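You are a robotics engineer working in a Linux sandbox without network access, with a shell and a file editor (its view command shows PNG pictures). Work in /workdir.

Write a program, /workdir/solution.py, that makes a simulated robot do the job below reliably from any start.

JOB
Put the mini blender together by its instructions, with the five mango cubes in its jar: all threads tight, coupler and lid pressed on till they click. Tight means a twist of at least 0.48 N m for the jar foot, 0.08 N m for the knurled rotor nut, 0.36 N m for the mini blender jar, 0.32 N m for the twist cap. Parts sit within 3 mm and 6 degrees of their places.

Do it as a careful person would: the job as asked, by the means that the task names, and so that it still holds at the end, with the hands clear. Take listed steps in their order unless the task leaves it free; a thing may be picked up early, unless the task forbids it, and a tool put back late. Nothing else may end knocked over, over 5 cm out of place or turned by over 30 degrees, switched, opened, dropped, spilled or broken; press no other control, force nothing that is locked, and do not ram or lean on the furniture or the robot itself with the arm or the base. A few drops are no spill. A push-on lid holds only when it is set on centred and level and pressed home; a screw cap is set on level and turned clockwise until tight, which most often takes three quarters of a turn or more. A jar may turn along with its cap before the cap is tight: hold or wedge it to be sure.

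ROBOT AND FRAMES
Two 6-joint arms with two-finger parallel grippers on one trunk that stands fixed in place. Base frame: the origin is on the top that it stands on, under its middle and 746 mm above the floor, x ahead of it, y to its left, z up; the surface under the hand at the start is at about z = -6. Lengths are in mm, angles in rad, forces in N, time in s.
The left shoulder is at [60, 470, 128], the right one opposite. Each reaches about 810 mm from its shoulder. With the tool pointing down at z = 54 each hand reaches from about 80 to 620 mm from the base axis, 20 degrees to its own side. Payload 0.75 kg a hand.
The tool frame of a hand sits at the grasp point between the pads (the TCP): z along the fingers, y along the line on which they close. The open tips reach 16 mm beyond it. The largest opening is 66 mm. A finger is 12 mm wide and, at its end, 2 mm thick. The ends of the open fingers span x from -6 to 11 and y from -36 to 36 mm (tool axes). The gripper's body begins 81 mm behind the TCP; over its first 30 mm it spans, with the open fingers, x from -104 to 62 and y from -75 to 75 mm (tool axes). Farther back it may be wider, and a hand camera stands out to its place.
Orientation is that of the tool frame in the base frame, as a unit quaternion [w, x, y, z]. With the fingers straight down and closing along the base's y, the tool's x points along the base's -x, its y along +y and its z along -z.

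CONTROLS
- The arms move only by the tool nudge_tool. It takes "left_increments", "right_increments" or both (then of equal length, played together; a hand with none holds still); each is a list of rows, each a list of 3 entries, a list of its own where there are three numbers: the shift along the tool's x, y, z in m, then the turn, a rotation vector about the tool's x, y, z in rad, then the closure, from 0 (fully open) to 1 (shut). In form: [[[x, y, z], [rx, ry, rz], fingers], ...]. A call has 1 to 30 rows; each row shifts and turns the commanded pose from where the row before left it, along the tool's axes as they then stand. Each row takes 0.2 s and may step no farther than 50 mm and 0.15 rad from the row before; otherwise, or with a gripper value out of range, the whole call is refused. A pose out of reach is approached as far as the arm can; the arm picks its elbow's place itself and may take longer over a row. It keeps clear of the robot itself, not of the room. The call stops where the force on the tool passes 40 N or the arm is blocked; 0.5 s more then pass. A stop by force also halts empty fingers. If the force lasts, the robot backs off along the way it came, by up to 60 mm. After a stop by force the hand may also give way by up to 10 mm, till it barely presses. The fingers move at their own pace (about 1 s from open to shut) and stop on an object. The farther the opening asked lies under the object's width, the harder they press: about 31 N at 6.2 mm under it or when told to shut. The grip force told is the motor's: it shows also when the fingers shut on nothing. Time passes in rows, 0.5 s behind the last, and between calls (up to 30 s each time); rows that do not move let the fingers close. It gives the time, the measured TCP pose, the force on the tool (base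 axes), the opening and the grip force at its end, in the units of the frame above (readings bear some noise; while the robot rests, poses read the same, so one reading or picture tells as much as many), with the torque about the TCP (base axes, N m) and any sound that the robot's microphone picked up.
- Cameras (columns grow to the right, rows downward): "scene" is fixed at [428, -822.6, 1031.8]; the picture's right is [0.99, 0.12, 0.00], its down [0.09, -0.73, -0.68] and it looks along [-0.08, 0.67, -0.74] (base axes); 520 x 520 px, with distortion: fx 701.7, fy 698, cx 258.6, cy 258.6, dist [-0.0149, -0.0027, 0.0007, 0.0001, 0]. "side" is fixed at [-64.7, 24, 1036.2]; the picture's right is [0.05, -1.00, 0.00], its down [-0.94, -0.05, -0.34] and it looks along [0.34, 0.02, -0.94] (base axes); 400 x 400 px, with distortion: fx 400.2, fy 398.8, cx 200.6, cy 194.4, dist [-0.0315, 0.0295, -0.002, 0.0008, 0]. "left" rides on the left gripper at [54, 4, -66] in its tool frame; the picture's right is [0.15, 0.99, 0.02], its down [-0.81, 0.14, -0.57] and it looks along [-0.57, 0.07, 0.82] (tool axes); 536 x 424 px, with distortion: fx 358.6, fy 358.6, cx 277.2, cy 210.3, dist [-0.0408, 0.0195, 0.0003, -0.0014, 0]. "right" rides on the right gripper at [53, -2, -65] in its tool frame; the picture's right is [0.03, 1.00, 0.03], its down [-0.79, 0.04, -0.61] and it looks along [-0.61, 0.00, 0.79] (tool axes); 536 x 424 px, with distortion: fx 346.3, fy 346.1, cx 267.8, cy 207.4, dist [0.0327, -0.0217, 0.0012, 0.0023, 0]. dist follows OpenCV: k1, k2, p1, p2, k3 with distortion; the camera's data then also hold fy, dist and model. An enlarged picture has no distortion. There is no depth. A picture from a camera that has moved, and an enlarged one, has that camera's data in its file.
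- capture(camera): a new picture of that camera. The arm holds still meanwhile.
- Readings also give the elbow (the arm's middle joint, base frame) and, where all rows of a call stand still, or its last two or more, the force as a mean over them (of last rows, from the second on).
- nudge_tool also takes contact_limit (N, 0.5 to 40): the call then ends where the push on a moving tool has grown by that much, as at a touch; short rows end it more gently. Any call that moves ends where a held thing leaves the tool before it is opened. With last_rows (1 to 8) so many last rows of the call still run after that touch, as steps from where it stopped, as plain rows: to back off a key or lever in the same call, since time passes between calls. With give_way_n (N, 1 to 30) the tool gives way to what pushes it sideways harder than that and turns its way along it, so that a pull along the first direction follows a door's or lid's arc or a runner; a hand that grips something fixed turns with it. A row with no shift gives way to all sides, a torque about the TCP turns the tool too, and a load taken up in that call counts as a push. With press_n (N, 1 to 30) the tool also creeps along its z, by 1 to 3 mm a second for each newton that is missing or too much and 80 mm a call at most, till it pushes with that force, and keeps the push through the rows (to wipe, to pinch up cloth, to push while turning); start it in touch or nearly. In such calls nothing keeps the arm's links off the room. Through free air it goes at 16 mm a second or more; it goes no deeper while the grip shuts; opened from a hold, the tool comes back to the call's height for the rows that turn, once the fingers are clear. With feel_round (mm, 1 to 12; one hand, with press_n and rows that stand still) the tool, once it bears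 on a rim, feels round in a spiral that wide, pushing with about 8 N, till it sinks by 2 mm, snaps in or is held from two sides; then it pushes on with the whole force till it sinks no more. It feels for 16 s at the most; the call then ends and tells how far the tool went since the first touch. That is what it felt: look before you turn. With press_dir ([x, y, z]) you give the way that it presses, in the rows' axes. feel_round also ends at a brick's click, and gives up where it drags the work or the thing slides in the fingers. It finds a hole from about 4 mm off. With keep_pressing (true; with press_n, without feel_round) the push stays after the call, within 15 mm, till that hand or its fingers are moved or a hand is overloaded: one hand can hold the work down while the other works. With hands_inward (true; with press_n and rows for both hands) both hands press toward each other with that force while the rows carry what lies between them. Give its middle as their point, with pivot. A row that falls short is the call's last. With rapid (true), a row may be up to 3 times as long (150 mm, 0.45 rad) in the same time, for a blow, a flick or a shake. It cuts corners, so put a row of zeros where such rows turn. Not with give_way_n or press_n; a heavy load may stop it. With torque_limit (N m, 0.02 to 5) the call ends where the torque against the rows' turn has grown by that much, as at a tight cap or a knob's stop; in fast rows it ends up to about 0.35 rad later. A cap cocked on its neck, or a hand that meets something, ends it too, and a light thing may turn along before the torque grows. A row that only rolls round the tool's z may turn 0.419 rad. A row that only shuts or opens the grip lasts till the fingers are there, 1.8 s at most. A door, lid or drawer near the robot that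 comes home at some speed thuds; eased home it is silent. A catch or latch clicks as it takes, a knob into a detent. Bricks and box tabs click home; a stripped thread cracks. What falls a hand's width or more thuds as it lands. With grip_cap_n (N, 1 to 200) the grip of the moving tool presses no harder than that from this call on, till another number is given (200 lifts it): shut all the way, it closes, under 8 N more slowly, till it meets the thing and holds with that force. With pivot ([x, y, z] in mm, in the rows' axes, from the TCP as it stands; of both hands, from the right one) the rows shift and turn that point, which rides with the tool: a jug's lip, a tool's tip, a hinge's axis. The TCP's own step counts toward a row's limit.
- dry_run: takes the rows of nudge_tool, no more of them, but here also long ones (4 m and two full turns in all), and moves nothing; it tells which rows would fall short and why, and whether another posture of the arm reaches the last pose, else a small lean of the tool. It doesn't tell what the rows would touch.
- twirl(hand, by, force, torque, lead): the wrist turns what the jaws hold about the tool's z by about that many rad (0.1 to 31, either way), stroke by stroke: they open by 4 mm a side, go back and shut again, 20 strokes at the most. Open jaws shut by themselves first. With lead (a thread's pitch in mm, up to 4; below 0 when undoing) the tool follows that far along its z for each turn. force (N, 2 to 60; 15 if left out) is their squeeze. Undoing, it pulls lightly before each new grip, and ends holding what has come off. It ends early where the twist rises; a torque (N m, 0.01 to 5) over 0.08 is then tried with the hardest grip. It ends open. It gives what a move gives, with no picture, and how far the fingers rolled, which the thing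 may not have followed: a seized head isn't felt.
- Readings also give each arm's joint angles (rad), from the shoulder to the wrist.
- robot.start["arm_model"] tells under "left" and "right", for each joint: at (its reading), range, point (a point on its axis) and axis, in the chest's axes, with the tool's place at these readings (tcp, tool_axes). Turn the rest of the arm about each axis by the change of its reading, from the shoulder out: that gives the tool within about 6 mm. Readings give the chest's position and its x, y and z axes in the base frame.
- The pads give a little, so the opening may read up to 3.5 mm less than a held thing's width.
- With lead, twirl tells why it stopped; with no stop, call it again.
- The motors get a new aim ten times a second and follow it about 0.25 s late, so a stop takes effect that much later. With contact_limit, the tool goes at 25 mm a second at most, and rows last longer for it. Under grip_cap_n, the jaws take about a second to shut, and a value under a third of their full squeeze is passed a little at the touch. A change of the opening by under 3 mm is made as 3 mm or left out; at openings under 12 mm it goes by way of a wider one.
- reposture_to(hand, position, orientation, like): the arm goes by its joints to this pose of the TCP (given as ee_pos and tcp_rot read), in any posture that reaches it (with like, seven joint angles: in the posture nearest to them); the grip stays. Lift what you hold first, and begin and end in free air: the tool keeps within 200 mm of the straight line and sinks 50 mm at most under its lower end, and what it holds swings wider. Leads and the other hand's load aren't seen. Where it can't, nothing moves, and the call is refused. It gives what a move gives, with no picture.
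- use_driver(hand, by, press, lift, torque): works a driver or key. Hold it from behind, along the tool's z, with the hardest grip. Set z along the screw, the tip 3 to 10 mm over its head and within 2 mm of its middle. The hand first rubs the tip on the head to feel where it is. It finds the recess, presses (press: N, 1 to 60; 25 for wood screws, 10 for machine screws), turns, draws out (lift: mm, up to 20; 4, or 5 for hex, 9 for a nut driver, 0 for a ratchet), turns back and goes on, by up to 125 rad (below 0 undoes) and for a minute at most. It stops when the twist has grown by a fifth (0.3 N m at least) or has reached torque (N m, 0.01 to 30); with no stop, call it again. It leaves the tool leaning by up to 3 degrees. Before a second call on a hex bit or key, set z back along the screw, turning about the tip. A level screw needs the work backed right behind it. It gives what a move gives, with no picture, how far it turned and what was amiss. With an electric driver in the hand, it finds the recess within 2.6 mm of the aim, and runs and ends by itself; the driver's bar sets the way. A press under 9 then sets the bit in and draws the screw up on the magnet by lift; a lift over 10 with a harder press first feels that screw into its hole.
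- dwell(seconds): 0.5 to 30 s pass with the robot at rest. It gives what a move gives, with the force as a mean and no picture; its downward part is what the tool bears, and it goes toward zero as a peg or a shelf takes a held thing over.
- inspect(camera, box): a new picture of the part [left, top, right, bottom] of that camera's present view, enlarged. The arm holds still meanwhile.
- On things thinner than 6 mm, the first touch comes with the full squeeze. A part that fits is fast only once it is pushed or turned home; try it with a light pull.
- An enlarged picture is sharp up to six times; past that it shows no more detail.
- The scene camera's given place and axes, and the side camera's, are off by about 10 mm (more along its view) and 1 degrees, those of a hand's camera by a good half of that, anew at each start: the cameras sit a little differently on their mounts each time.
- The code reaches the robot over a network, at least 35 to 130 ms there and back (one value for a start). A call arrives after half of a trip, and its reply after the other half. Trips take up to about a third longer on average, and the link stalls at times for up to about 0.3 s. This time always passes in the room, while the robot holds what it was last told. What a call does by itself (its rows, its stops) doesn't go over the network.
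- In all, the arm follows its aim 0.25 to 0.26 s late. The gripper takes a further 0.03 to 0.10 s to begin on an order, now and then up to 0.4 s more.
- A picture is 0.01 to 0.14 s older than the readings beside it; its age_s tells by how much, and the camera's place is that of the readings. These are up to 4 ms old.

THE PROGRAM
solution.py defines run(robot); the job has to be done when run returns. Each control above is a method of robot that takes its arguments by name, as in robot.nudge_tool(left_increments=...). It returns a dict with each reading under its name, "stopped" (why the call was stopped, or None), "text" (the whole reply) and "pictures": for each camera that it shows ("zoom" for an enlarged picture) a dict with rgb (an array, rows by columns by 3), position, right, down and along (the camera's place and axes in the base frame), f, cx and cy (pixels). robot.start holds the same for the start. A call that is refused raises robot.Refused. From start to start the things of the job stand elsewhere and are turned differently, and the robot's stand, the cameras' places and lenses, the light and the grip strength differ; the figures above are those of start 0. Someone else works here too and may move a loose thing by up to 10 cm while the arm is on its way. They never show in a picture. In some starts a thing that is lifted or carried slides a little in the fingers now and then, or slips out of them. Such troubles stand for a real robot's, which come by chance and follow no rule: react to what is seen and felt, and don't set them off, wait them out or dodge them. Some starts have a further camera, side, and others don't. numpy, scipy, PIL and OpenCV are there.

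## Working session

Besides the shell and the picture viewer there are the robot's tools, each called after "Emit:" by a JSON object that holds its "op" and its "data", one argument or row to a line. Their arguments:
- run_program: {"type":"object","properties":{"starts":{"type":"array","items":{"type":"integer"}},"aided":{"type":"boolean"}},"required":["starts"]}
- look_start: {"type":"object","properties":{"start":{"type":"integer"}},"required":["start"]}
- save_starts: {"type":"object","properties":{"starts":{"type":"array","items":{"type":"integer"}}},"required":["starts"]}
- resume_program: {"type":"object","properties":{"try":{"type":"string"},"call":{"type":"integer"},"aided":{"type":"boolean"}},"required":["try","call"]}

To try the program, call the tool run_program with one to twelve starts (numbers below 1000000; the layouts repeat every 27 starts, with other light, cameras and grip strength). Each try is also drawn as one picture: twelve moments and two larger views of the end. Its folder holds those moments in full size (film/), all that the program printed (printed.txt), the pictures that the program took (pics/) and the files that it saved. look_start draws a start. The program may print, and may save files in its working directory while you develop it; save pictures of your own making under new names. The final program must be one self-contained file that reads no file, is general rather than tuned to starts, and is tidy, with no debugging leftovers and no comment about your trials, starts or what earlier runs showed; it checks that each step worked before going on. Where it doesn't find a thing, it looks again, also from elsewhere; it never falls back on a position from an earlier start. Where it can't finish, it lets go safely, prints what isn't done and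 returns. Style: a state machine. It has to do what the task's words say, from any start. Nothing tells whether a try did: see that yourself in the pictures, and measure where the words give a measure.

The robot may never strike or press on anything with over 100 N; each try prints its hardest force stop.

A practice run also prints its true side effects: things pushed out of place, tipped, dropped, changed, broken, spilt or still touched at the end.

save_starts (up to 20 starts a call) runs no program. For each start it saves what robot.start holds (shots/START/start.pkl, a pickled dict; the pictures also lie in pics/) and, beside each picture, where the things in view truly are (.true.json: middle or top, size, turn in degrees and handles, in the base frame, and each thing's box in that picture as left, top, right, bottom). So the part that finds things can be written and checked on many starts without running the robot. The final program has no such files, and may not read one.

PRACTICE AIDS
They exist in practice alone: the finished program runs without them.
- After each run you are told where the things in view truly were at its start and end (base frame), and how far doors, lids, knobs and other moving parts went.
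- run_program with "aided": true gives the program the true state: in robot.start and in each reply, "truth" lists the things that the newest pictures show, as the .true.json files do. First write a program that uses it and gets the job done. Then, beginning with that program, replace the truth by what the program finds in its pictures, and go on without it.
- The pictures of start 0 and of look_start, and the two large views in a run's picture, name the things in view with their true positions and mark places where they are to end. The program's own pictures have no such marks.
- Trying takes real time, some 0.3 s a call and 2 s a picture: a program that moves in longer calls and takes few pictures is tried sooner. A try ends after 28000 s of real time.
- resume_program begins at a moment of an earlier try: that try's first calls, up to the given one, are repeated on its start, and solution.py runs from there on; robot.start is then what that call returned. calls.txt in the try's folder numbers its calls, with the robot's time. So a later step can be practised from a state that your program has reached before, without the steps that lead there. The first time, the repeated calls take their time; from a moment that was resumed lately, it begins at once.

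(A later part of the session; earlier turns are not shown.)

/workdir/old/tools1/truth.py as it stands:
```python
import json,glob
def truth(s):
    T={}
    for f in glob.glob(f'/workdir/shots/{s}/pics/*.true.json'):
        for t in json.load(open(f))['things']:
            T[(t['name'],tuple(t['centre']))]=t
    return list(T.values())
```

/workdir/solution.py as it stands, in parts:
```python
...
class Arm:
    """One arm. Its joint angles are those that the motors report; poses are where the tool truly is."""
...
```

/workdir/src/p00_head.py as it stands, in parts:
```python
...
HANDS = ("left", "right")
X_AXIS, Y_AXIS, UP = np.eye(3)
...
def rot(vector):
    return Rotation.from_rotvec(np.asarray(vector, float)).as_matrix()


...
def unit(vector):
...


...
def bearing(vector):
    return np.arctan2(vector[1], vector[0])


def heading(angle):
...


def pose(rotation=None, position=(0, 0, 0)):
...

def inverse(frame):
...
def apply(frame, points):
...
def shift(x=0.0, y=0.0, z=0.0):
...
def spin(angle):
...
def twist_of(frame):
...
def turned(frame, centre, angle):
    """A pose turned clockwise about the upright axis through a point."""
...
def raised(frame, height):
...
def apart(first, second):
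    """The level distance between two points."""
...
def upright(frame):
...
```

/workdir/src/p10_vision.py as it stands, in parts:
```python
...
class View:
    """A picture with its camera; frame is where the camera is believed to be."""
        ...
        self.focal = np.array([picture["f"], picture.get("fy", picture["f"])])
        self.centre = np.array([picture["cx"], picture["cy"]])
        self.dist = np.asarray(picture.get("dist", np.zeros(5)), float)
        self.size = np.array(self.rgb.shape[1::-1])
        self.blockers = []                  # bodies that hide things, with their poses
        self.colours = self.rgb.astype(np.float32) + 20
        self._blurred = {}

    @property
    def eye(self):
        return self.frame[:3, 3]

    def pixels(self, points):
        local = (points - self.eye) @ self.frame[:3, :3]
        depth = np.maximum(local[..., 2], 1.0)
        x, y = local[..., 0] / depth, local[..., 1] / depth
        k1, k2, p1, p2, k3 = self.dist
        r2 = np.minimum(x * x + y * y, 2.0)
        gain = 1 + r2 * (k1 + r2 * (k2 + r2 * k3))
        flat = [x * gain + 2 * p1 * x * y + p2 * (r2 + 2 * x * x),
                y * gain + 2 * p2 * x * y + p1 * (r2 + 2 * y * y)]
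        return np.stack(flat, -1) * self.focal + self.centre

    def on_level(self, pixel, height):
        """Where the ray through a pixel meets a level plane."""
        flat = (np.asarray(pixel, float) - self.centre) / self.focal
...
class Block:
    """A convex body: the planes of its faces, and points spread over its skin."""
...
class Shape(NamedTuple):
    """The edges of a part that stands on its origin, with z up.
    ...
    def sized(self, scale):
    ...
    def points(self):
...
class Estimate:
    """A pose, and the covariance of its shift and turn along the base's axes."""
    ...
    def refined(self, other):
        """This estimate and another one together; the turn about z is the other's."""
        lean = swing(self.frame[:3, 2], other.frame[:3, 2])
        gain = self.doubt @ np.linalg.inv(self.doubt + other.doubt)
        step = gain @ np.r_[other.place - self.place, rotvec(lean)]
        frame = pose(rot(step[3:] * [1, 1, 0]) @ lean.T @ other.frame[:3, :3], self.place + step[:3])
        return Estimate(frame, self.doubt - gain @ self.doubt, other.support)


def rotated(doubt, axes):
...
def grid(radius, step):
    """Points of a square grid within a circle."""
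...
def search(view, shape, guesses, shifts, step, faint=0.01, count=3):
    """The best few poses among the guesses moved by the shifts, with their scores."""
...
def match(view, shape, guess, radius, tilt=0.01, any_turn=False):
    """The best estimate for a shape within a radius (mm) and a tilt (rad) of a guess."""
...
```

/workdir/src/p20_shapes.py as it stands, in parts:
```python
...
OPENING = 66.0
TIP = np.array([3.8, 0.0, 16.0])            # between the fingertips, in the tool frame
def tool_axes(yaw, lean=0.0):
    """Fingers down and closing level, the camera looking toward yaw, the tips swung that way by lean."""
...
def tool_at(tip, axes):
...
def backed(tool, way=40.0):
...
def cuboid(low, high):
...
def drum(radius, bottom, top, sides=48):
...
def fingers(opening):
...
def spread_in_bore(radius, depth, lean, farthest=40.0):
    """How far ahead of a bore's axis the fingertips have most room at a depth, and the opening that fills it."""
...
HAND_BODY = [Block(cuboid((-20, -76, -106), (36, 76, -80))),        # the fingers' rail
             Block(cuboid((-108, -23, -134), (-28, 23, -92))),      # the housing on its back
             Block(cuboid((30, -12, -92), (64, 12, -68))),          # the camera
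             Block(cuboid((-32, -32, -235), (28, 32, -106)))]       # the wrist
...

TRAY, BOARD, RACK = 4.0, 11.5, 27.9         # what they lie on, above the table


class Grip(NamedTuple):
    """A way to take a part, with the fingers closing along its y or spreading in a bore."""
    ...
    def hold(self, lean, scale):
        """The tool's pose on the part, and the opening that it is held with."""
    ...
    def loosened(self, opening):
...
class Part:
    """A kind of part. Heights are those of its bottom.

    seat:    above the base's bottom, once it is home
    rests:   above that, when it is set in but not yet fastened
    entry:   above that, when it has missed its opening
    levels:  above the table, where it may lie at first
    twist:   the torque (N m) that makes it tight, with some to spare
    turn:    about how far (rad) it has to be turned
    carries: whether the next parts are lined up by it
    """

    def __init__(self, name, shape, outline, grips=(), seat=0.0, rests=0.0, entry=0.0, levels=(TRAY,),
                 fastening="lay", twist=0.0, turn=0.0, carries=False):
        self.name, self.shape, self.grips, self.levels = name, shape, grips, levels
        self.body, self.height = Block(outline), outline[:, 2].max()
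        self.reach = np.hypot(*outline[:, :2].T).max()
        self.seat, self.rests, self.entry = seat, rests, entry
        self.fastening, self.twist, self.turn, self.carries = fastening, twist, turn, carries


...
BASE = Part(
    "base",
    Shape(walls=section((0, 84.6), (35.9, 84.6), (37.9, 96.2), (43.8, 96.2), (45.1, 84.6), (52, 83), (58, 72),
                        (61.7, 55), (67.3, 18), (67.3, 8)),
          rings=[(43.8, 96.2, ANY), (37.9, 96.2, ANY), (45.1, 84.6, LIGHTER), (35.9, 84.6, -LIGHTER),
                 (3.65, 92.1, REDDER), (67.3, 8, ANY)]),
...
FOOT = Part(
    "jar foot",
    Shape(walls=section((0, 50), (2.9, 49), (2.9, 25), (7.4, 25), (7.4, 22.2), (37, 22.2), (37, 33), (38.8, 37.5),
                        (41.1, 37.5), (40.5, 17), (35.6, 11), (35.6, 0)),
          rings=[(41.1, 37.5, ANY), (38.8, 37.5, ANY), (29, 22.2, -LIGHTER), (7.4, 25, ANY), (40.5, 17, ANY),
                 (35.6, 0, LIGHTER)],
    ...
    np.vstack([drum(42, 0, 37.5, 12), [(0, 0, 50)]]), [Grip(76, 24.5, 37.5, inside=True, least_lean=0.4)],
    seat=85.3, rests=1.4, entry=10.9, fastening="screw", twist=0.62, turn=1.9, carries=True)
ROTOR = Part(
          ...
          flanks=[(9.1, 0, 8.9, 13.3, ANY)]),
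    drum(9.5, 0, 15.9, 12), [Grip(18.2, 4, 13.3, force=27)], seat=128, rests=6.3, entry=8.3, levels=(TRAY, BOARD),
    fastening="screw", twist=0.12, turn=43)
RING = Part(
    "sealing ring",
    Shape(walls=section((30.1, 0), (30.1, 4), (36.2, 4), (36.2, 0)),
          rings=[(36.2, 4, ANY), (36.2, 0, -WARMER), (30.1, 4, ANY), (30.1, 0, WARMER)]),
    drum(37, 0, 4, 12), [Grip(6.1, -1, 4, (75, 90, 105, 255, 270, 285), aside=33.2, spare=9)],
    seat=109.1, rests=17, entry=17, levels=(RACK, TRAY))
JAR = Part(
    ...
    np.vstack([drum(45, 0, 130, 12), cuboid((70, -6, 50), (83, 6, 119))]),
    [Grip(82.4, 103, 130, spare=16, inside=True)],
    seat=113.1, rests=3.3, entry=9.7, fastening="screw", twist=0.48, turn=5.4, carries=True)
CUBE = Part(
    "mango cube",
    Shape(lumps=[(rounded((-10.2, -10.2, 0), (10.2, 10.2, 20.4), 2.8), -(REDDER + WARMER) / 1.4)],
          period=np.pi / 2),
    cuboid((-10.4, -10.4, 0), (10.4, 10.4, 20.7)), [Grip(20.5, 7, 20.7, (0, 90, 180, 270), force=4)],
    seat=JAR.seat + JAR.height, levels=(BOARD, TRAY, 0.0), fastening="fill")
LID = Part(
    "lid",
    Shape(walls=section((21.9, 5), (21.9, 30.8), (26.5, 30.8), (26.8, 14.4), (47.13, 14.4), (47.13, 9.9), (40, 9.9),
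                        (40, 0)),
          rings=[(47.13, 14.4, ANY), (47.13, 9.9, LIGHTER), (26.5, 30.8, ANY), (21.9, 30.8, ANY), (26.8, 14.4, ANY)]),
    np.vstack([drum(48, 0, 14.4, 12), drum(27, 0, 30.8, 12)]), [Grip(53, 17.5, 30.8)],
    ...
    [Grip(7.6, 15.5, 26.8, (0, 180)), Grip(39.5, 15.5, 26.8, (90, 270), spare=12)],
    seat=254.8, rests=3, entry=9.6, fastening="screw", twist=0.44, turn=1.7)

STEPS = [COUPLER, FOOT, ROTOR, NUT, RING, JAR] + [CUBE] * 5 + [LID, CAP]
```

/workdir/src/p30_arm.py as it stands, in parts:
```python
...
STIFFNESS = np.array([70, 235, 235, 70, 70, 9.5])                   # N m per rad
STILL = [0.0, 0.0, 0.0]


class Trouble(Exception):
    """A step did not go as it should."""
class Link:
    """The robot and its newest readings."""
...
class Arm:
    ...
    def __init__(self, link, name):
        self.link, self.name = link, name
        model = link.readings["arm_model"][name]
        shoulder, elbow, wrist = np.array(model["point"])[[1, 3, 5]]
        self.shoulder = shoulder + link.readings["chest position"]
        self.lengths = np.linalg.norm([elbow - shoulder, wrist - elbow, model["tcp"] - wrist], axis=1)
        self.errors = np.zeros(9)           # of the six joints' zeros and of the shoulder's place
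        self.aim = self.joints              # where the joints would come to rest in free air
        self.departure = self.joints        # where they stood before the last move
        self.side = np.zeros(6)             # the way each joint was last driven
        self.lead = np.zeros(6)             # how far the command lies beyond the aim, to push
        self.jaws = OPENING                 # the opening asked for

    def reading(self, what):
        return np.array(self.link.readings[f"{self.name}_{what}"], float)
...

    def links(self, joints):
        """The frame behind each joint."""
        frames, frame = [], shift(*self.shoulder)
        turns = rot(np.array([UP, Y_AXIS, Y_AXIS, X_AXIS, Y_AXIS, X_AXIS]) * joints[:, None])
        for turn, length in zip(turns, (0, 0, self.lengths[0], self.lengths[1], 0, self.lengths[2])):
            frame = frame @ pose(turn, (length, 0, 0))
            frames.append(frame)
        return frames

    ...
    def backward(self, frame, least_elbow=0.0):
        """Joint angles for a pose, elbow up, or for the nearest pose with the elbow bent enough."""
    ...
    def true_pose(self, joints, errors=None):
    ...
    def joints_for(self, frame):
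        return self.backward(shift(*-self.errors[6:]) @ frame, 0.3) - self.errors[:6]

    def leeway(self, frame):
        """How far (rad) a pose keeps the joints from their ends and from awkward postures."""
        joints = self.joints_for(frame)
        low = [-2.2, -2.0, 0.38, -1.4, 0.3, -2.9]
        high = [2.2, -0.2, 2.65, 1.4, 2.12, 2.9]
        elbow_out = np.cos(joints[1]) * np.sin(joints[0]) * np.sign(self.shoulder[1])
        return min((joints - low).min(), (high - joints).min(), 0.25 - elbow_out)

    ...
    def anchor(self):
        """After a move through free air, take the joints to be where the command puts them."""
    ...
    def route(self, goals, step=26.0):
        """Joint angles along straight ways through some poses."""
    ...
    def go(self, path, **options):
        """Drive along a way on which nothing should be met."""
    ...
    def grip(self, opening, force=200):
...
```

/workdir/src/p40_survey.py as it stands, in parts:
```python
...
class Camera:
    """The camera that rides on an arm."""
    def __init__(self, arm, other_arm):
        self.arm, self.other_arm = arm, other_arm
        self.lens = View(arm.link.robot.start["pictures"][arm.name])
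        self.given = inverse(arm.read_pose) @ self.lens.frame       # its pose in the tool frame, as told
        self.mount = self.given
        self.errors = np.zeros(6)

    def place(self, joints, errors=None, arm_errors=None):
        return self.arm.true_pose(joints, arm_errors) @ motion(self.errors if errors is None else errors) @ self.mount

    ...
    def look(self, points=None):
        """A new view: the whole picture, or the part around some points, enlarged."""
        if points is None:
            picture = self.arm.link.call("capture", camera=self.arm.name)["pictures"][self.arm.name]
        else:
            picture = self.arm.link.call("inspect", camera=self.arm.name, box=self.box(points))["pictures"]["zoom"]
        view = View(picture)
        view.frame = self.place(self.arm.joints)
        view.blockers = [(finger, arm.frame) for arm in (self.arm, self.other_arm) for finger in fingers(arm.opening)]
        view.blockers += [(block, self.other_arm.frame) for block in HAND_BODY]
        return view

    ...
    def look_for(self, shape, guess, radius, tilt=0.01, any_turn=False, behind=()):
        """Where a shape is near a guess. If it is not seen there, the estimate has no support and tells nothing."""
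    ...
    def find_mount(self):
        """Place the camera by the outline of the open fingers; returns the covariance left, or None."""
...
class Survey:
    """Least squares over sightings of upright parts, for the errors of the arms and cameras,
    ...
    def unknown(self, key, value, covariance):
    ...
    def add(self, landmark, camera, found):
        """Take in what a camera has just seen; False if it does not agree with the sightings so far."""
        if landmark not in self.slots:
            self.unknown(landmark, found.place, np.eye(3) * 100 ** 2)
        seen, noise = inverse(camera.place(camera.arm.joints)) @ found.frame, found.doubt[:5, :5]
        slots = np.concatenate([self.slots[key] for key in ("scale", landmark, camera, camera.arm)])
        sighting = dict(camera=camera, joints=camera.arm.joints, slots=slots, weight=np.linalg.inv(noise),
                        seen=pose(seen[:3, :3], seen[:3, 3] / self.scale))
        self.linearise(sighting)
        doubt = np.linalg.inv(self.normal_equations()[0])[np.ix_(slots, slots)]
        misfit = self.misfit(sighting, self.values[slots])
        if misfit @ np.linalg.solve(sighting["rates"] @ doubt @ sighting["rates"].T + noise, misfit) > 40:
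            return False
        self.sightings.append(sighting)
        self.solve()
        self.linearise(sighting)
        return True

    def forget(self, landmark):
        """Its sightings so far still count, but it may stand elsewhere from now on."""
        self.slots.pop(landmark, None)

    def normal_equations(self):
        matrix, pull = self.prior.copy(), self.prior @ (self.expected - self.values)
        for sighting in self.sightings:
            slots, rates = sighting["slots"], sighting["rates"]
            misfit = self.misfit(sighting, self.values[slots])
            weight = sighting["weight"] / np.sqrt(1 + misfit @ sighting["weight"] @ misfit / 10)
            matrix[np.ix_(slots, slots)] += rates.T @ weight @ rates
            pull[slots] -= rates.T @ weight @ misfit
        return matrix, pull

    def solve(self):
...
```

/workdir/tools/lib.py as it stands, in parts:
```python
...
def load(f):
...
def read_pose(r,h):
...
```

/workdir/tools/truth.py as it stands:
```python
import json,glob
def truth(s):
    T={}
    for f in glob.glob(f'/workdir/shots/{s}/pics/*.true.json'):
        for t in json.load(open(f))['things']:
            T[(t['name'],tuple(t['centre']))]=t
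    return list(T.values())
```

```bash
cd /workdir; ls runs | tail -50 | tr '\n' ' '; ls runs/014_start34 runs/014_start34/pics | head -50; head -30 runs/014_start34/calls.txt; cat runs/014_start34/pics/$(ls runs/014_start34/pics | grep json | sed -n 8p); du -sh runs; df -h /workdir | tail -1
```

```text
003_start7 004_start0 005_start3 005_start6 005_start7 006_start7 007_start7 008_start7 009_start3 009_start7 010_start7 011_start3 011_start7 012_start3 012_start7 013_start7 014_start34 015_start34 016_start34 017_start34 018_start34 019_start34 020_start34 021_start34 022_start34 023_start34 024_start34 025_start34 026_start34 027_start34 028_start34 029_start34 030_start34 031_start34 032_start3 032_start34 033_start34 034_start34 035_start34 036_start34 037_start34 038_start34 039_start34 040_start34 041_start34 042_start34 043_start34 runs/014_start34:
calls.txt
ck48.pkl
ck62.pkl
ck78.pkl
film
film.png
fits
log.pkl
pics
printed.txt
solution.py

runs/014_start34/pics:
000_left.json
000_left.png
000_right.json
000_right.png
000_scene.json
000_scene.png
000_side.json
000_side.png
002_left.json
002_left.png
005_right.json
005_right.png
006_scene.json
006_scene.png
008_zoom.json
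008_zoom.png
009_zoom.json
009_zoom.png
012_zoom.json
012_zoom.png
013_zoom.json
013_zoom.png
015_zoom.json
015_zoom.png
016_zoom.json
016_zoom.png
019_zoom.json
019_zoom.png
021_zoom.json
021_zoom.png
026_zoom.json
026_zoom.png
029_zoom.json
029_zoom.png
033_zoom.json
033_zoom.png
1 4.0 s nudge_tool
2 4.1 s capture
3 6.9 s nudge_tool
4 7.0 s capture
5 7.5 s capture
6 11.1 s nudge_tool
7 11.2 s inspect
8 11.4 s inspect
9 18.1 s nudge_tool
10 18.2 s inspect
11 18.4 s inspect
12 22.7 s nudge_tool
13 22.8 s inspect
14 23.0 s inspect
15 29.6 s nudge_tool
16 29.6 s inspect
17 33.2 s nudge_tool
18 33.3 s inspect
19 34.8 s nudge_tool
20 41.2 s nudge_tool
21 41.3 s inspect
22 48.1 s nudge_tool
23 48.1 s inspect
24 53.1 s nudge_tool
25 56.7 s nudge_tool
26 56.8 s inspect
27 57.0 s inspect
28 63.5 s nudge_tool
29 63.6 s inspect
30 63.9 s inspect
{"position": [203.4, 135.6, 217.8], "right": [0.8691, 0.4946, 0.0108], "down": [0.2338, -0.4299, 0.8721], "along": [0.4361, -0.7553, -0.4893], "f": 551.9, "cx": 283.7, "cy": 341.3, "age_s": 0.038}1.3G	runs
/dev/vda        252G  2.9G   79G   4% /
```

```bash
cd /workdir; cat > /tmp/c.py <<'E'
exec(open('/workdir/tools/lib.py').read().split("def refine_geometry")[0])
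import pickle
def readlog(run):
    L=[]; f=open(f'/workdir/runs/{run}/log.pkl','rb')
    while True:
        try: L.append(pickle.load(f))
        except Exception: return L
run='014_start34'; st=pickle.load(open('shots/34/start.pkl','rb')); last=dict(st)
given={h:inverse(read_pose(st,h))@View(st['pictures'][h]).frame for h in HANDS}
files=sorted(glob.glob(f'runs/{run}/pics/*.json'))[4:]; i=0
for n,name,k,r in readlog(run):
    last.update(r)
    if name in('capture','inspect'):
        p=load(files[i][:-5]); i+=1; h=k['camera']
        if h in HANDS: print(n,os.path.basename(files[i-1]),h,twist_of(inverse(read_pose(last,h)@given[h])@View(p).frame)*[1,1,1,1e3,1e3,1e3],p.get('age_s'))
E
python3 /tmp/c.py | head -40
```

```text
2 002_left.json left [ 0.12 -0.22 -0.2  -1.25 -0.45  0.27] 0.045
4 005_right.json right [-0.15  0.02 -0.26 -1.95 -0.96 -0.15] 0.023
7 008_zoom.json left [-0.41  0.22 -0.04  0.82  0.21 -0.09] 0.038
8 009_zoom.json left [-0.41  0.22 -0.04  0.71  0.19 -0.12] 0.035
10 012_zoom.json left [ 0.19  0.29 -0.02 -1.96 -0.06  0.45] 0.045
11 013_zoom.json left [ 0.19  0.29 -0.02 -1.96 -0.06  0.45] 0.041
13 015_zoom.json left [ 0.2   0.12  0.23 -1.23 -0.35 -0.22] 0.025
14 016_zoom.json left [ 0.2   0.12  0.23 -1.23 -0.38 -0.26] 0.035
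16 019_zoom.json left [-0.03 -0.14 -0.27  0.48 -2.03 -0.94] 0.035
18 021_zoom.json left [-0.25  0.1   0.17 -1.03 -3.32 -1.38] 0.026
21 026_zoom.json left [ 0.09  0.09  0.09  1.   -2.77 -1.15] 0.045
23 029_zoom.json left [ 0.13 -0.06 -0.2  -1.53  0.83  0.99] 0.042
26 033_zoom.json right [-0.07 -0.06 -0.19 -2.88 -0.22  0.95] 0.024
27 034_zoom.json right [-0.03 -0.01 -0.11 -3.   -0.22  0.93] 0.024
29 037_zoom.json right [ 0.01  0.08 -0.03  0.58 -2.36  0.14] 0.044
30 038_zoom.json right [ 0.01  0.08 -0.03  0.58 -2.36  0.14] 0.031
32 040_zoom.json right [-0.04 -0.22 -0.09 -3.79 -1.2   0.15] 0.048
33 041_zoom.json right [-0.04 -0.22 -0.09 -3.79 -1.2   0.15] 0.034
35 044_zoom.json right [-0.02 -0.54 -0.14 -1.37  0.44  2.16] 0.034
37 046_zoom.json right [ 0.06 -0.06 -0.21 -0.16 -1.83 -1.09] 0.036
40 050_zoom.json right [-0.06 -0.12  0.08 -1.02  1.3   1.11] 0.025
43 054_zoom.json right [-0.08 -0.12 -0.13 -1.43 -2.47  0.56] 0.02
50 063_zoom.json left [ 0.2   0.23  0.26  1.4   0.44 -0.86] 0.056
58 072_zoom.json left [-0.06  0.32  0.04  0.98 -0.69  0.39] 0.028
60 075_zoom.json left [ 0.05  0.1   0.09  0.34  0.49 -0.24] 0.034
61 076_zoom.json left [ 0.05  0.1   0.09  0.34  0.49 -0.24] 0.024
73 090_zoom.json left [ 0.34 -0.04 -0.11  0.93 -1.26 -1.37] 0.035
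77 094_zoom.json left [-0.3   0.05 -0.05  0.16  0.91 -0.76] 0.051
```

```bash
cd /workdir; cat > /tmp/c.py <<'E'
exec(open('/workdir/tools/lib.py').read().split("def refine_geometry")[0])
import time
for depth in (12,16,20,27,35,42): print(depth,[tuple(np.round(spread_in_bore(40.5,depth,l)).astype(int).tolist()) for l in (-.6,-.3,0,.2,.4,.6,.8,1.0)])
print('foot',[tuple(np.round([FOOT.grips[0].hold(l,1)[0][0,3],FOOT.grips[0].hold(l,1.036)[1]]).tolist()) for l in (0,.2,.4,.6,.8)])
st=pickle.load(open('shots/0/start.pkl','rb'))
class R: start=st
a=Arm(Link(R),'right'); print(np.array(st['arm_model']['right']['range']).T, a.lengths)
T=a.frame; t=time.time()
for i in range(1000): a.leeway(T)
print(time.time()-t); t=time.time()
for i in range(1000): a.true_pose(a.aim)
print(time.time()-t); print([len(b.skin) for b in HAND_BODY+fingers(30.)],[len(p.body.faces) for p in STEPS],[len(p.body.skin) for p in STEPS])
E
python3 /tmp/c.py; cat tools/truth.py; ls runs/041_start34/pics | head
```

```text
12 [(-22, 57), (-10, 65), (-1, 67), (4, 66), (11, 64), (18, 61), (25, 54), (32, 37)]
16 [(-24, 51), (-12, 60), (-2, 63), (6, 62), (12, 60), (20, 56), (28, 47), (36, 18)]
20 [(-28, 45), (-14, 55), (-2, 59), (6, 58), (14, 56), (22, 51), (30, 40), (40, -8)]
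27 [(-32, 33), (-16, 47), (-2, 52), (7, 51), (16, 47), (26, 42), (35, 23), (40, -8)]
35 [(-35, 17), (-20, 37), (-3, 43), (8, 42), (19, 39), (31, 30), (37, -2), (40, -8)]
42 [(-36, -3), (-22, 30), (-4, 36), (8, 35), (21, 30), (34, 19), (37, -2), (40, -8)]
foot [(3.0, 63.0), (5.0, 63.0), (8.0, 63.0), (10.0, 60.0), (13.0, 55.0)]
[[-3.05 -1.82  0.    0.03 -3.05 -1.83 -3.05]
 [ 3.05  1.22  0.    3.11  3.05  2.2   3.05]] [305.87 300.05 199.73]
0.033507347106933594
0.02633070945739746
[148, 112, 64, 156, 171, 171] [14, 25, 14, 14, 14, 23, 6, 6, 6, 6, 6, 26, 30] [170, 297, 198, 166, 234, 494, 60, 60, 60, 60, 60, 363, 215]
import json,glob
def truth(s):
    T={}
    for f in glob.glob(f'/workdir/shots/{s}/pics/*.true.json'):
        for t in json.load(open(f))['things']:
            T[(t['name'],tuple(t['centre']))]=t
    return list(T.values())
819_zoom.json
819_zoom.png
820_side.json
820_side.png
824_zoom.json
824_zoom.png
825_zoom.json
825_zoom.png
832_zoom.json
832_zoom.png
```

```bash
cd /workdir; python3 - <<'E'
import re
def sub(f,a,b):
    s=open(f).read(); assert s.count(a)==1,(f,a,s.count(a)); open(f,'w').write(s.replace(a,b))
f='src/p10_vision.py'
sub(f,'''        return Estimate(frame, self.doubt - gain @ self.doubt, other.support)

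''','''        return Estimate(frame, self.doubt - gain @ self.doubt, max(self.support, other.support))


def fused(own, other, offset=1.2):
    """Two arms' estimates of the same things together; the other's may all be off by about this offset."""
    weights = [np.linalg.inv((mine.doubt + theirs.doubt)[:3, :3]) for mine, theirs in zip(own, other)]
    pull = sum(weight @ (mine.place - theirs.place) for weight, mine, theirs in zip(weights, own, other))
    across = shift(*np.linalg.solve(sum(weights) + np.eye(3) / offset ** 2, pull))
    return [mine.refined(Estimate(across @ theirs.frame, theirs.doubt, theirs.support))
            for mine, theirs in zip(own, other)]

''')
f='src/p20_shapes.py'
sub(f,'''    twist:   the torque (N m) that makes it tight, with some to spare
    turn:    about how far (rad) it has to be turned
''','''    twist:   the torque (N m) that makes it tight, with some to spare
    turn:    about how far (rad) it has to be turned
    push:    the force (N) that holds the blender down meanwhile
''')
sub(f,'''fastening="lay", twist=0.0, turn=0.0, carries=False):''','''fastening="lay", twist=0.0, turn=0.0, push=0.0, carries=False):''')
sub(f,'''        self.reach = np.hypot(*outline[:, :2].T).max()
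''','''        self.swept = Block(np.vstack([apply(spin(k * np.pi / 6), outline) for k in range(12)]))
        self.reach = np.hypot(*outline[:, :2].T).max()
''')
sub(f,'''self.fastening, self.twist, self.turn, self.carries = fastening, twist, turn, carries''','''self.fastening, self.twist, self.turn, self.push, self.carries = fastening, twist, turn, push, carries''')
sub(f,'twist=0.62, turn=1.9,','twist=0.62, turn=1.9, push=18,')
sub(f,'twist=0.12, turn=43)','twist=0.13, turn=43, push=8)')
sub(f,'twist=0.48, turn=5.4,','twist=0.5, turn=5.4, push=12,')
sub(f,'twist=0.44, turn=1.7)','twist=0.44, turn=1.9, push=10)')
sub(f,'[Grip(82.4, 103, 130, spare=16, inside=True)],','[Grip(82.4, tip, 130, spare=16, inside=True) for tip in (103, 112)],')
f='src/p30_arm.py'
sub(f,'''STILL = [0.0, 0.0, 0.0]
''','''LOWEST = np.array([-2.3, -2.1, 0.3, -1.5, 0.2, -2.98])              # the joint angles that are used
HIGHEST = np.array([2.3, -0.1, 2.75, 1.5, 2.18, 2.98])
STILL = [0.0, 0.0, 0.0]
''')
sub(f,'''        return self.backward(shift(*-self.errors[6:]) @ frame, 0.3) - self.errors[:6]
''','''        return np.clip(self.backward(shift(*-self.errors[6:]) @ frame, LOWEST[2]) - self.errors[:6], LOWEST, HIGHEST)
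''')
sub(f,'''        low = [-2.2, -2.0, 0.38, -1.4, 0.3, -2.9]
        high = [2.2, -0.2, 2.65, 1.4, 2.12, 2.9]
''','')
sub(f,'''        return min((joints - low).min(), (high - joints).min(), 0.25 - elbow_out)''','''        return min(np.minimum(joints - LOWEST, HIGHEST - joints).min() - 0.07, 0.25 - elbow_out)''')
sub(f,'''        self.jaws = OPENING                 # the opening asked for
''','''        self.jaws = OPENING                 # the opening asked for
        self.load = np.zeros((0, 3))        # points on the skin of what it carries
''')
sub(f,'''    def links(self, joints):''','''    @property
    def skin(self):
        blocks = HAND_BODY + fingers(round(self.opening)) + fingers(round(self.jaws))
        return np.vstack([block.skin for block in blocks] + [self.load])

    def bodies(self):
        frame = self.frame
        return [(block, frame) for block in fingers(self.opening) + HAND_BODY]

    def links(self, joints):''')
f='src/p40_survey.py'
sub(f,'''        self.errors = np.zeros(6)

''','''        self.errors = np.zeros(6)
        self.joints = arm.joints                                    # at its last picture

''')
sub(f,'''        view.frame = self.place(self.arm.joints)
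        view.blockers = [(finger, arm.frame) for arm in (self.arm, self.other_arm) for finger in fingers(arm.opening)]
        view.blockers += [(block, self.other_arm.frame) for block in HAND_BODY]
''','''        self.joints = self.arm.backward(view.frame @ inverse(self.given))
        view.frame = self.place(self.joints)
        view.blockers = self.arm.bodies()[:2] + self.other_arm.bodies()
''')
sub(f,'inverse(camera.place(camera.arm.joints)) @ found.frame','inverse(camera.place(camera.joints)) @ found.frame')
sub(f,'joints=camera.arm.joints, slots','joints=camera.joints, slots')
E
cat > src/p50_room.py <<'E'
# ---------------------------------------------------------------- the room and the ways through it

TRUNK = Block(drum(70, 0, 1100, 12) - 20 * X_AXIS)
TURRET = Block(drum(65, 0, 200, 12))
SIDES = [Block(cuboid((-500, side * 585, 0), (1000, side * 900, 900))) for side in (1, -1)]
TRAYS = Block(cuboid((-500, -900, -100), (1000, 900, 14)))
UNSEEN = Block(cuboid((-500, -900, -100), (1000, 900, 135)))
LEAFLET = Block([(x, y, z) for x, z in ((180, 90), (310, 270), (600, 270), (600, 90)) for y in (-330, 200)])
WORKSPACE = Block(np.vstack([drum(60, 0, 1, 12), drum(140, 70, 360, 12)]))      # of a hand that works on a seat


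class Obstacles:
    """Convex bodies at their poses."""

    def __init__(self, bodies):
        faces = [block.faces @ inverse(frame) for block, frame in bodies]
        self.faces = np.vstack(faces)
        self.firsts = np.cumsum([0] + [len(some) for some in faces[:-1]])

    def gap(self, frame, points):
        """About how far some points, given in a frame, keep from all of them."""
        faces = self.faces @ frame
        return np.maximum.reduceat(faces[:, :3] @ points.T + faces[:, 3:], self.firsts).min()


class Thing:
    """A part and the pose in which it was last seen."""

    def __init__(self, part, frame):
        self.part, self.frame = part, frame

    @property
    def place(self):
        return self.frame[:3, 3]


class Room:
    """The arms, the things around them, and moves that keep clear of these."""

    def __init__(self, link):
        self.arms = [Arm(link, name) for name in HANDS]
        self.other = dict(zip(self.arms, self.arms[::-1]))
        self.cameras = {arm: Camera(arm, self.other[arm]) for arm in self.arms}
        self.survey = Survey(self.arms)
        self.fixtures = [(block, np.eye(4)) for block in SIDES + [TRUNK]]
        self.fixtures += [(TURRET, shift(*arm.shoulder[:2])) for arm in self.arms]
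        self.floor = UNSEEN, np.eye(4)
        self.table = 0.0
        self.base = None
        self.built = []                     # the parts that are together, from the base up
        self.loose = []

    @property
    def scale(self):
        return self.survey.scale

    def nearer_arm(self, point):
        return min(self.arms, key=lambda arm: apart(arm.shoulder, point))

    def seat(self, part):
        return raised(self.base.frame, part.seat * self.scale)

    def stack_shape(self, seated):
        """The round edges of what is built, from its topmost carrier up, about the seat of a part."""
        def lifted(parts, kind):
            return [(r0, z0 + part.seat - seated.seat, r1, z1 + part.seat - seated.seat, *rest)
                    for part in parts for r0, z0, r1, z1, *rest in getattr(part.shape, kind)]

        shown = self.built[max(k for k, part in enumerate(self.built) if part.carries):]
        rings = [(r, z + part.seat - seated.seat, look) for part in shown for r, z, look in part.shape.rings]
        return Shape(lifted(self.built, "walls"), rings, lifted(shown, "flanks"), enough=shown[0].shape.enough,
                     scale=self.scale)

    def bodies(self, but=None):
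        """What stands on the table, but for one thing; the base stands for all that is built."""
        stack = [(part.swept, self.seat(part)) for part in self.built if but is not self.base]
        return self.fixtures + stack + [(thing.part.body, thing.frame) for thing in self.loose if thing is not but]

    def obstacles(self, arm, more=()):
        return Obstacles([*self.bodies(), self.floor, *self.other[arm].bodies(), *more])

    def travel(self, arm, goal):
        """Take the tool to a pose by the lowest way that keeps clear of everything."""
        obstacles, skin, start = self.obstacles(arm), arm.skin, arm.true_pose(arm.aim)
        ways = []
        for level in range(0, 440, 40):
            path = arm.route([raised(end, level - end[2, 3]) for end in (start, goal) if level > end[2, 3]] + [goal])
            tools = np.array([arm.true_pose(joints) for joints in [arm.aim] + path])
            gaps = np.array([obstacles.gap(tool, skin) for tool in tools])
            wanted = [gaps[end] - 4 + 0.3 * np.linalg.norm((tools - tools[end])[:, :3, 3], axis=1) for end in (0, -1)]
            ways.append(((gaps - np.minimum(np.minimum(*wanted), 30)).min(), path))
            if ways[-1][0] > 0:
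                break
        to_spare, path = max(ways, key=lambda way: way[0])
        #D log('travel', arm.name, apply(goal, TIP), 'level', level, 'spare', round(to_spare), len(path))
        if to_spare < -18:
            raise Trouble("there is no clear way")
        arm.go(path)
        arm.anchor()

    def park(self, arm, roll=0.0):
        side = np.sign(arm.shoulder[1])
        self.travel(arm, tool_at(arm.shoulder + [250, -70 * side, 170], tool_axes(roll - 0.3 * side)))

    def face(self, arm, point, distance, lean=0.0, roll=0.0, avoid=()):
        """Bring an arm's camera to look at a point, from as near to the stance asked as it can."""
        camera, obstacles, skin = self.cameras[arm], self.obstacles(arm, avoid), arm.skin
        changes = product(np.arange(-1, 1.01, 0.1), np.arange(-1.2, 1.21, 0.4), np.arange(-1.2, 1.21, 0.3),
                          (0, 0.15, -0.15, 0.3, 0.6))
        for leaning, rolling, around, farther in sorted(changes, key=lambda c: np.abs(c) @ [1, 0.4, 0.6, 1.3]):
            azimuth = bearing(point - arm.shoulder) + around
            axes = rot(-(lean + leaning) * heading(azimuth + np.pi / 2)) @ tool_axes(azimuth + roll + rolling)
            sight = apply(camera.mount, distance * (1 + farther) * unit(np.array([0, -0.2, 1])))
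            tool = pose(axes, point - axes @ sight)
            if arm.leeway(tool) > 0 and obstacles.gap(tool, skin) > 25:
                #D log('face', arm.name, point, distance, np.array([lean, roll]), np.array([leaning, rolling, around, farther]))
                self.travel(arm, tool)
                return camera
        raise Trouble("there is no place to look from")


E
cat > src/p60_finder.py <<'E'
# ---------------------------------------------------------------- finding the parts

CELLS = [(x, side * y) for x, y in ((370, 110), (420, 300), (240, 300), (200, 130), (70, 270), (330, 450), (540, 200),
                                    (520, 400), (170, 440), (-40, 200)) for side in (-1, 1)]


def red_patch(view):
    """The middle of the largest red patch in a picture, if there is one."""
    colours = cv2.GaussianBlur(view.colours, (0, 0), 2)
    red = (np.log(colours[..., 0] / colours[..., 1]) > 0.5).astype(np.uint8)
    _, _, stats, middles = cv2.connectedComponentsWithStats(red)
    areas = stats[1:, cv2.CC_STAT_AREA]
    return middles[1 + areas.argmax()] if areas.max(initial=0) > 1500 else None


class Finder:
    """Keeps the room's knowledge of where things stand up to date."""

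    def __init__(self, room):
        self.room = room

    def find_mounts(self):
        room = self.room
        for arm, camera in room.cameras.items():
            for roll in (0, 1, -1, 2, -2):
                room.park(arm, roll)
                doubt = camera.find_mount()
                if doubt is not None:
                    room.survey.unknown(camera, np.zeros(6), doubt)
                    break
            else:
                raise Trouble(f"the {arm.name} camera does not make out its fingers")

    def find_base(self, arm):
        """Look for the base by its colour, and then for the top of what is built."""
        room = self.room
        middle = room.base.place if room.base else np.array([350.0, 0, 0])
        for aside in ((0, 0, 0), (-70, 0, 0), (0, 120, 0), (0, -120, 0)):
            camera = room.face(arm, middle + aside + 90 * UP, 380, 0.3)
            view = camera.look()
            pixel = red_patch(view)
            if pixel is None:
                continue
            guess = shift(*view.on_level(pixel, room.table + 50)[:2], room.table)
            room.built = room.built or [BASE]
            found = camera.look_for(room.stack_shape(BASE), guess, 50, 0.1)
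            if found.support:
                top = apply(found.frame, room.stack_shape(BASE).points.mean(0) * UP)
                room.base = Thing(BASE, shift(*top[:2], found.place[2]))
                return
        raise Trouble("the base is not to be seen")

    def sight(self, arm, thing, distance, lean, roll, radius=14, tilt=0.03):
        """Look at a thing from one stance; the big round ones also serve to calibrate the arm."""
        room, part = self.room, thing.part
        camera = room.face(arm, thing.place + 0.8 * part.height * UP, distance, lean, roll)
        found = camera.look_for(part.shape.sized(room.scale), thing.frame, radius, tilt, any_turn=True)
        if found.support and radius > 20:
            found = camera.look_for(part.shape.sized(room.scale), found.frame, 6, tilt)
        if found.support > 0.62 and part in (BASE, FOOT, LID) and room.survey.add(thing, camera, found):
            #D log('survey', arm.name, part.name, room.survey[thing], round(room.scale, 4), np.degrees(arm.errors[:6]), arm.errors[6:])
            return Estimate(shift(*room.survey[thing]), found.doubt, found.support)
        return found

    def survey_base(self, arm):
        """Calibrate an arm by looking at the base from several stances."""
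        room = self.room
        for distance, lean, roll in ((230, 0.4, 0), (200, 0.45, 2.5), (180, 0.35, 1), (190, 0.55, -1.3),
                                     (180, 0.35, -2.5)):
            found = self.sight(arm, room.base, distance, lean, roll, 45, 0.2)
            if not found.support or apart(found.place, room.survey[room.base]) > 5:
                self.find_base(arm)
                found = self.sight(arm, room.base, distance, lean, roll, 45, 0.2)
            if found.support:
                room.base.frame = shift(*found.place)
        if sum(sighting["camera"].arm is arm for sighting in room.survey.sightings) < 4:
            raise Trouble(f"the {arm.name} arm could not be calibrated")

    def locate(self, thing):
        """Measure a loose thing from two sides. If it is not there, it is struck from the list."""
        room, arm = self.room, self.room.nearer_arm(thing.place)
        known = Estimate(thing.frame, [30, 30, 8, 0.002, 0.002, 1])
        room.survey.forget(thing)
        missed = 0
        for count, roll in enumerate((-1.0, 1.0, 0.0)):
            tilt = 0.2 if thing.part in (FOOT, LID) else 0.02
            found = self.sight(arm, thing, 160 + 1.2 * thing.part.reach, 0.05, roll, tilt=tilt)
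            known, missed = known.refined(found), missed + (not found.support)
            thing.frame = upright(known.frame)
            if count - missed == 1:
                #D log('located', thing.part.name, off(thing.part, thing.frame))
                return True
            if missed == 2:
                break
        room.loose.remove(thing)
        return False

    def lacks(self, part, needed):
        return sum(thing.part is part for thing in self.room.loose) < needed.count(part)

    def is_free(self, part, place):
        """Whether a part could stand at a place beside those that are known."""
        return all(apart(place, thing.place) > 0.8 * (min(part.reach, 45) + min(thing.part.reach, 65))
                   for thing in self.room.loose + [self.room.base])

    def scan(self, cell, needed):
        """Look for the parts that are still lacking around one spot of the table."""
        room, centre = self.room, np.r_[cell, self.room.table]
        camera = room.face(room.nearer_arm(centre), centre, 340)
        view, hints = camera.look(), []
        for part in dict.fromkeys(needed):
            shape = part.shape.sized(room.scale)
            turns = np.unique(np.arange(5) * shape.period / 5) if self.lacks(part, needed) else []
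            guesses = [raised(shift(*centre), np.mean(part.levels[:2 - (part is RING)])) @ spin(turn) for turn in turns]
            for _, frame in search(view, shape, guesses, grid(170, 2.5), 2.5, count=4 + 4 * needed.count(part)):
                hints.append((match(view, shape, frame, 4, any_turn=True), part))
        #D scanned(view, centre, hints)
        for hint, part in sorted(hints, key=lambda item: -item[0].support / item[1].shape.enough):
            if hint.support > 0.9 * part.shape.enough and self.lacks(part, needed) and self.is_free(part, hint.place):
                found = camera.look_for(part.shape.sized(room.scale), hint.frame, 8, any_turn=True)
                if found.support:
                    #D log('found', part.name, round(hint.support, 2), round(found.support, 2), off(part, found.frame))
                    room.loose.append(Thing(part, upright(found.frame)))
        return camera.arm

    def take_stock(self, needed, first=()):
        """Search the table, beginning at some spots, till these parts are found."""
        for cell in [*first, *CELLS]:
            if not any(self.lacks(part, needed) for part in needed):
                break
            self.scan(cell, needed)


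E
```

```text
(no output)
```

```bash
cd /workdir; cat > tools/ed.py <<'E'
def sub(f,a,b):
    f=f if '/' in f else __import__('glob').glob(f'/workdir/src/{f}*.py')[0]
    s=open(f).read(); assert s.count(a)==1,(f,a,s.count(a)); open(f,'w').write(s.replace(a,b))
def between(f,a,b,new):
    """replace from the start of a up to (not including) b"""
    f=f if '/' in f else __import__('glob').glob(f'/workdir/src/{f}*.py')[0]
    s=open(f).read(); assert s.count(a)==1,(f,a,s.count(a)); i=s.index(a); j=s.index(b,i+1) if b else len(s); open(f,'w').write(s[:i]+new+s[j:])
E
cat > /tmp/e.py <<'E'
exec(open('/workdir/tools/ed.py').read())
between('p60','    def sight(','    def lacks(','''    def sight(self, arm, thing, stance, radius=14, tilt=0.02):
        """Look at a thing from a stance: a distance, a lean and a roll."""
        camera = self.room.face(arm, thing.place + 0.8 * thing.part.height * UP, *stance)
        shape = thing.part.shape.sized(self.room.scale)
        found = camera.look_for(shape, thing.frame, radius, tilt, any_turn=True)
        return camera.look_for(shape, found.frame, 6, tilt) if found.support and radius > 20 else found

    def calibrate_on(self, arm, thing, stance, radius):
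        """Add a sighting of an upright, round thing to the survey; False if it is not where it was."""
        room = self.room
        found = self.sight(arm, thing, stance, radius, 0.2)
        if found.support < 0.62 or not room.survey.add(thing, room.cameras[arm], found):
            #D log('survey: no', arm.name, thing.part.name, found.support)
            return False
        thing.frame = shift(*room.survey[thing])
        #D log('survey', arm.name, thing.part.name, round(found.support, 2), off(thing.part, thing.frame), round(room.scale, 4), np.degrees(arm.errors[:6]), arm.errors[6:])
        return True

    def survey_base(self, arm):
        """Calibrate an arm by looking at the base from several stances."""
        count = 0
        for stance in 2 * [(230, 0.4, 0), (200, 0.45, 2.5), (180, 0.35, 1), (190, 0.55, -1.3), (180, 0.35, -2.5)]:
            if self.calibrate_on(arm, self.room.base, stance, 45 if count < 3 else 18):
                count += 1
            else:
                self.find_base(arm)
            if count == 5:
                return
        raise Trouble(f"the {arm.name} arm could not be calibrated")

    def locate(self, thing):
        """Measure a loose thing from two sides. If it is not there, it is struck from the list."""
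        arm = self.room.nearer_arm(thing.place)
        known, count = Estimate(thing.frame, [30, 30, 8, 0.002, 0.002, 1]), 0
        for roll in (-1, 1, 0):
            found = self.sight(arm, thing, (160 + 1.2 * thing.part.reach, 0.05, roll))
            known, count = known.refined(found), count + bool(found.support)
            thing.frame = upright(known.frame)
            if count == 2:
                #D log('located', thing.part.name, off(thing.part, thing.frame))
                return True
        self.room.loose.remove(thing)
        return False

''')
sub('p60','''            guesses = [raised(shift(*centre), np.mean(part.levels[:2 - (part is RING)])) @ spin(turn) for turn in turns]
''','''            guesses = [shift(*centre + level * UP) @ spin(turn) for level in part.levels for turn in turns]
''')
sub('p20','''TRAY, BOARD, RACK = 4.0, 11.5, 27.9         # what they lie on, above the table


''','')
sub('p20','levels=(TRAY,),','levels=(6,),')
sub('p20',' levels=(TRAY, BOARD),','')
sub('p20','levels=(RACK, TRAY)','levels=(28, 4)')
sub('p20',' levels=(BOARD, TRAY, 0.0),','')
sub('p20','levels:  above the table, where it may lie at first','levels:  above the table, about where it may lie')
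between('p40','    def forget(','    def normal_equations','')
E
python3 /tmp/e.py
cat > src/p70_plans.py <<'E'
# ---------------------------------------------------------------- choosing grips

LEANS = sorted(np.arange(-6, 11) / 10, key=lambda lean: abs(lean - 0.01))
NOTCH = np.pi / 36                          # the step by which turns are planned


class Hold:
    """One arm's grip on a part, at a lean and a turn about the part."""

    def __init__(self, arm, part, grip, lean, scale):
        self.arm, self.part, self.grip, self.lean = arm, part, grip, lean
        self.tool, self.opening = grip.hold(lean, scale)                # the tool's pose on the part
        self.loose = grip.loosened(self.opening)
        self.way = ((part.height - grip.tip) * scale + 20) / np.cos(lean)      # back along the fingers, to be clear

    def about(self, angle):
        hold = copy(self)
        hold.tool = spin(angle) @ self.tool
        return hold


class Planner:
    """Chooses holds that the arms reach and that have room."""

    def __init__(self, room):
        self.room = room
        self.body = np.vstack([block.skin for block in HAND_BODY])

    def holds(self, part, arms):
        """The ways to hold a part, the most upright first."""
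        holds = [Hold(arm, part, grip, lean, self.room.scale) for lean in LEANS for grip in part.grips for arm in arms]
        return [hold for hold in holds if hold.lean >= hold.grip.least_lean and hold.loose > 12]

    def strokes(self, hold, frame, rise=0.0):
        """For each notch of a hold's turn about a part on the blender, how many notches on it is still possible."""
        arm, obstacles = hold.arm, Obstacles(self.room.bodies())
        tools = [frame @ spin(k * NOTCH) @ hold.tool for k in range(72)]
        possible = [min(arm.leeway(tool), arm.leeway(raised(tool, rise)), arm.leeway(backed(tool, hold.way))) > 0
                    and obstacles.gap(tool, self.body) > 8 for tool in tools]
        return np.array([np.argmin(np.roll(possible, -k - 1)[::-1]) for k in range(72)])

    def stroke(self, arm, centre, most):
        """The tool's poses on a clockwise turn from where it is, as far as it can go."""
        start, tools = arm.true_pose(arm.aim), []
        obstacles = Obstacles(self.room.bodies() + self.room.other[arm].bodies())
        for angle in np.arange(NOTCH, most, NOTCH):
            tool = turned(start, centre, angle)
            if arm.leeway(tool) < min(0, arm.leeway(start)) or obstacles.gap(tool, self.body) < 5:
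                break
            tools.append(tool)
        return tools

    @staticmethod
    def merit(hold, notches, turn):
        return min(notches * NOTCH, turn + 0.4) - 1.5 * abs(hold.lean) - 0.5 * hold.part.grips.index(hold.grip)

    def for_picking(self, thing):
        """The best hold for taking a loose thing up and bringing it to its seat."""
        room, part, best = self.room, thing.part, (-np.inf, None)
        around, below = Obstacles(room.bodies(but=thing)), Obstacles(room.bodies() + [room.floor])
        for hold in self.holds(part, room.arms):
            if self.merit(hold, 72, part.turn) < best[0] or apart(hold.arm.shoulder, thing.place) > 720:
                continue
            notches = 72 if part is CUBE else self.strokes(hold, room.seat(part), part.entry + 4).max()
            for option in [hold.about(np.radians(yaw)) for yaw in hold.grip.yaws if notches]:
                tool = thing.frame @ option.tool
                tools = tool, backed(tool, hold.way), raised(tool, 30)
                leeway = min(hold.arm.leeway(tool) for tool in tools)
                if leeway > 0:
                    skin = np.vstack([finger.skin for finger in fingers(hold.loose)])
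                    gap = min(min(around.gap(tool, skin), below.gap(tool, self.body) - 8) for tool in tools)
                    merit = self.merit(hold, notches, part.turn) + 0.5 * min(leeway - 0.5, 0) + 0.15 * min(gap - 9, 0)
                    best = max(best, (merit, option), key=lambda item: item[0]) if gap > -3 else best
        if not best[1]:
            raise Trouble("no hand gets at it")
        #D log('plan', part.name, best[1].arm.name, 'lean', best[1].lean, 'merit', round(best[0], 2))
        return best[1]

    def for_turning(self, part, frame, turn):
        """The best hold for turning a part on the blender by an angle."""
        options = [(hold, self.strokes(hold, frame), yaw // 5) for hold in self.holds(part, self.room.arms)
                   for yaw in [np.array(hold.grip.yaws)]]
        hold, notches, starts = max(options, key=lambda o: self.merit(o[0], o[1][o[2]].max(), turn) - 9 * (not o[1][o[2]].any()))
        if not notches[starts].any():
            raise Trouble("no hand gets at it")
        #D log('plan turn', part.name, hold.arm.name, 'lean', hold.lean, 'grip', hold.grip.width, 'notches', notches[starts].max())
        return hold.about(starts[notches[starts].argmax()] * NOTCH)


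E
```

```text
(no output)
```

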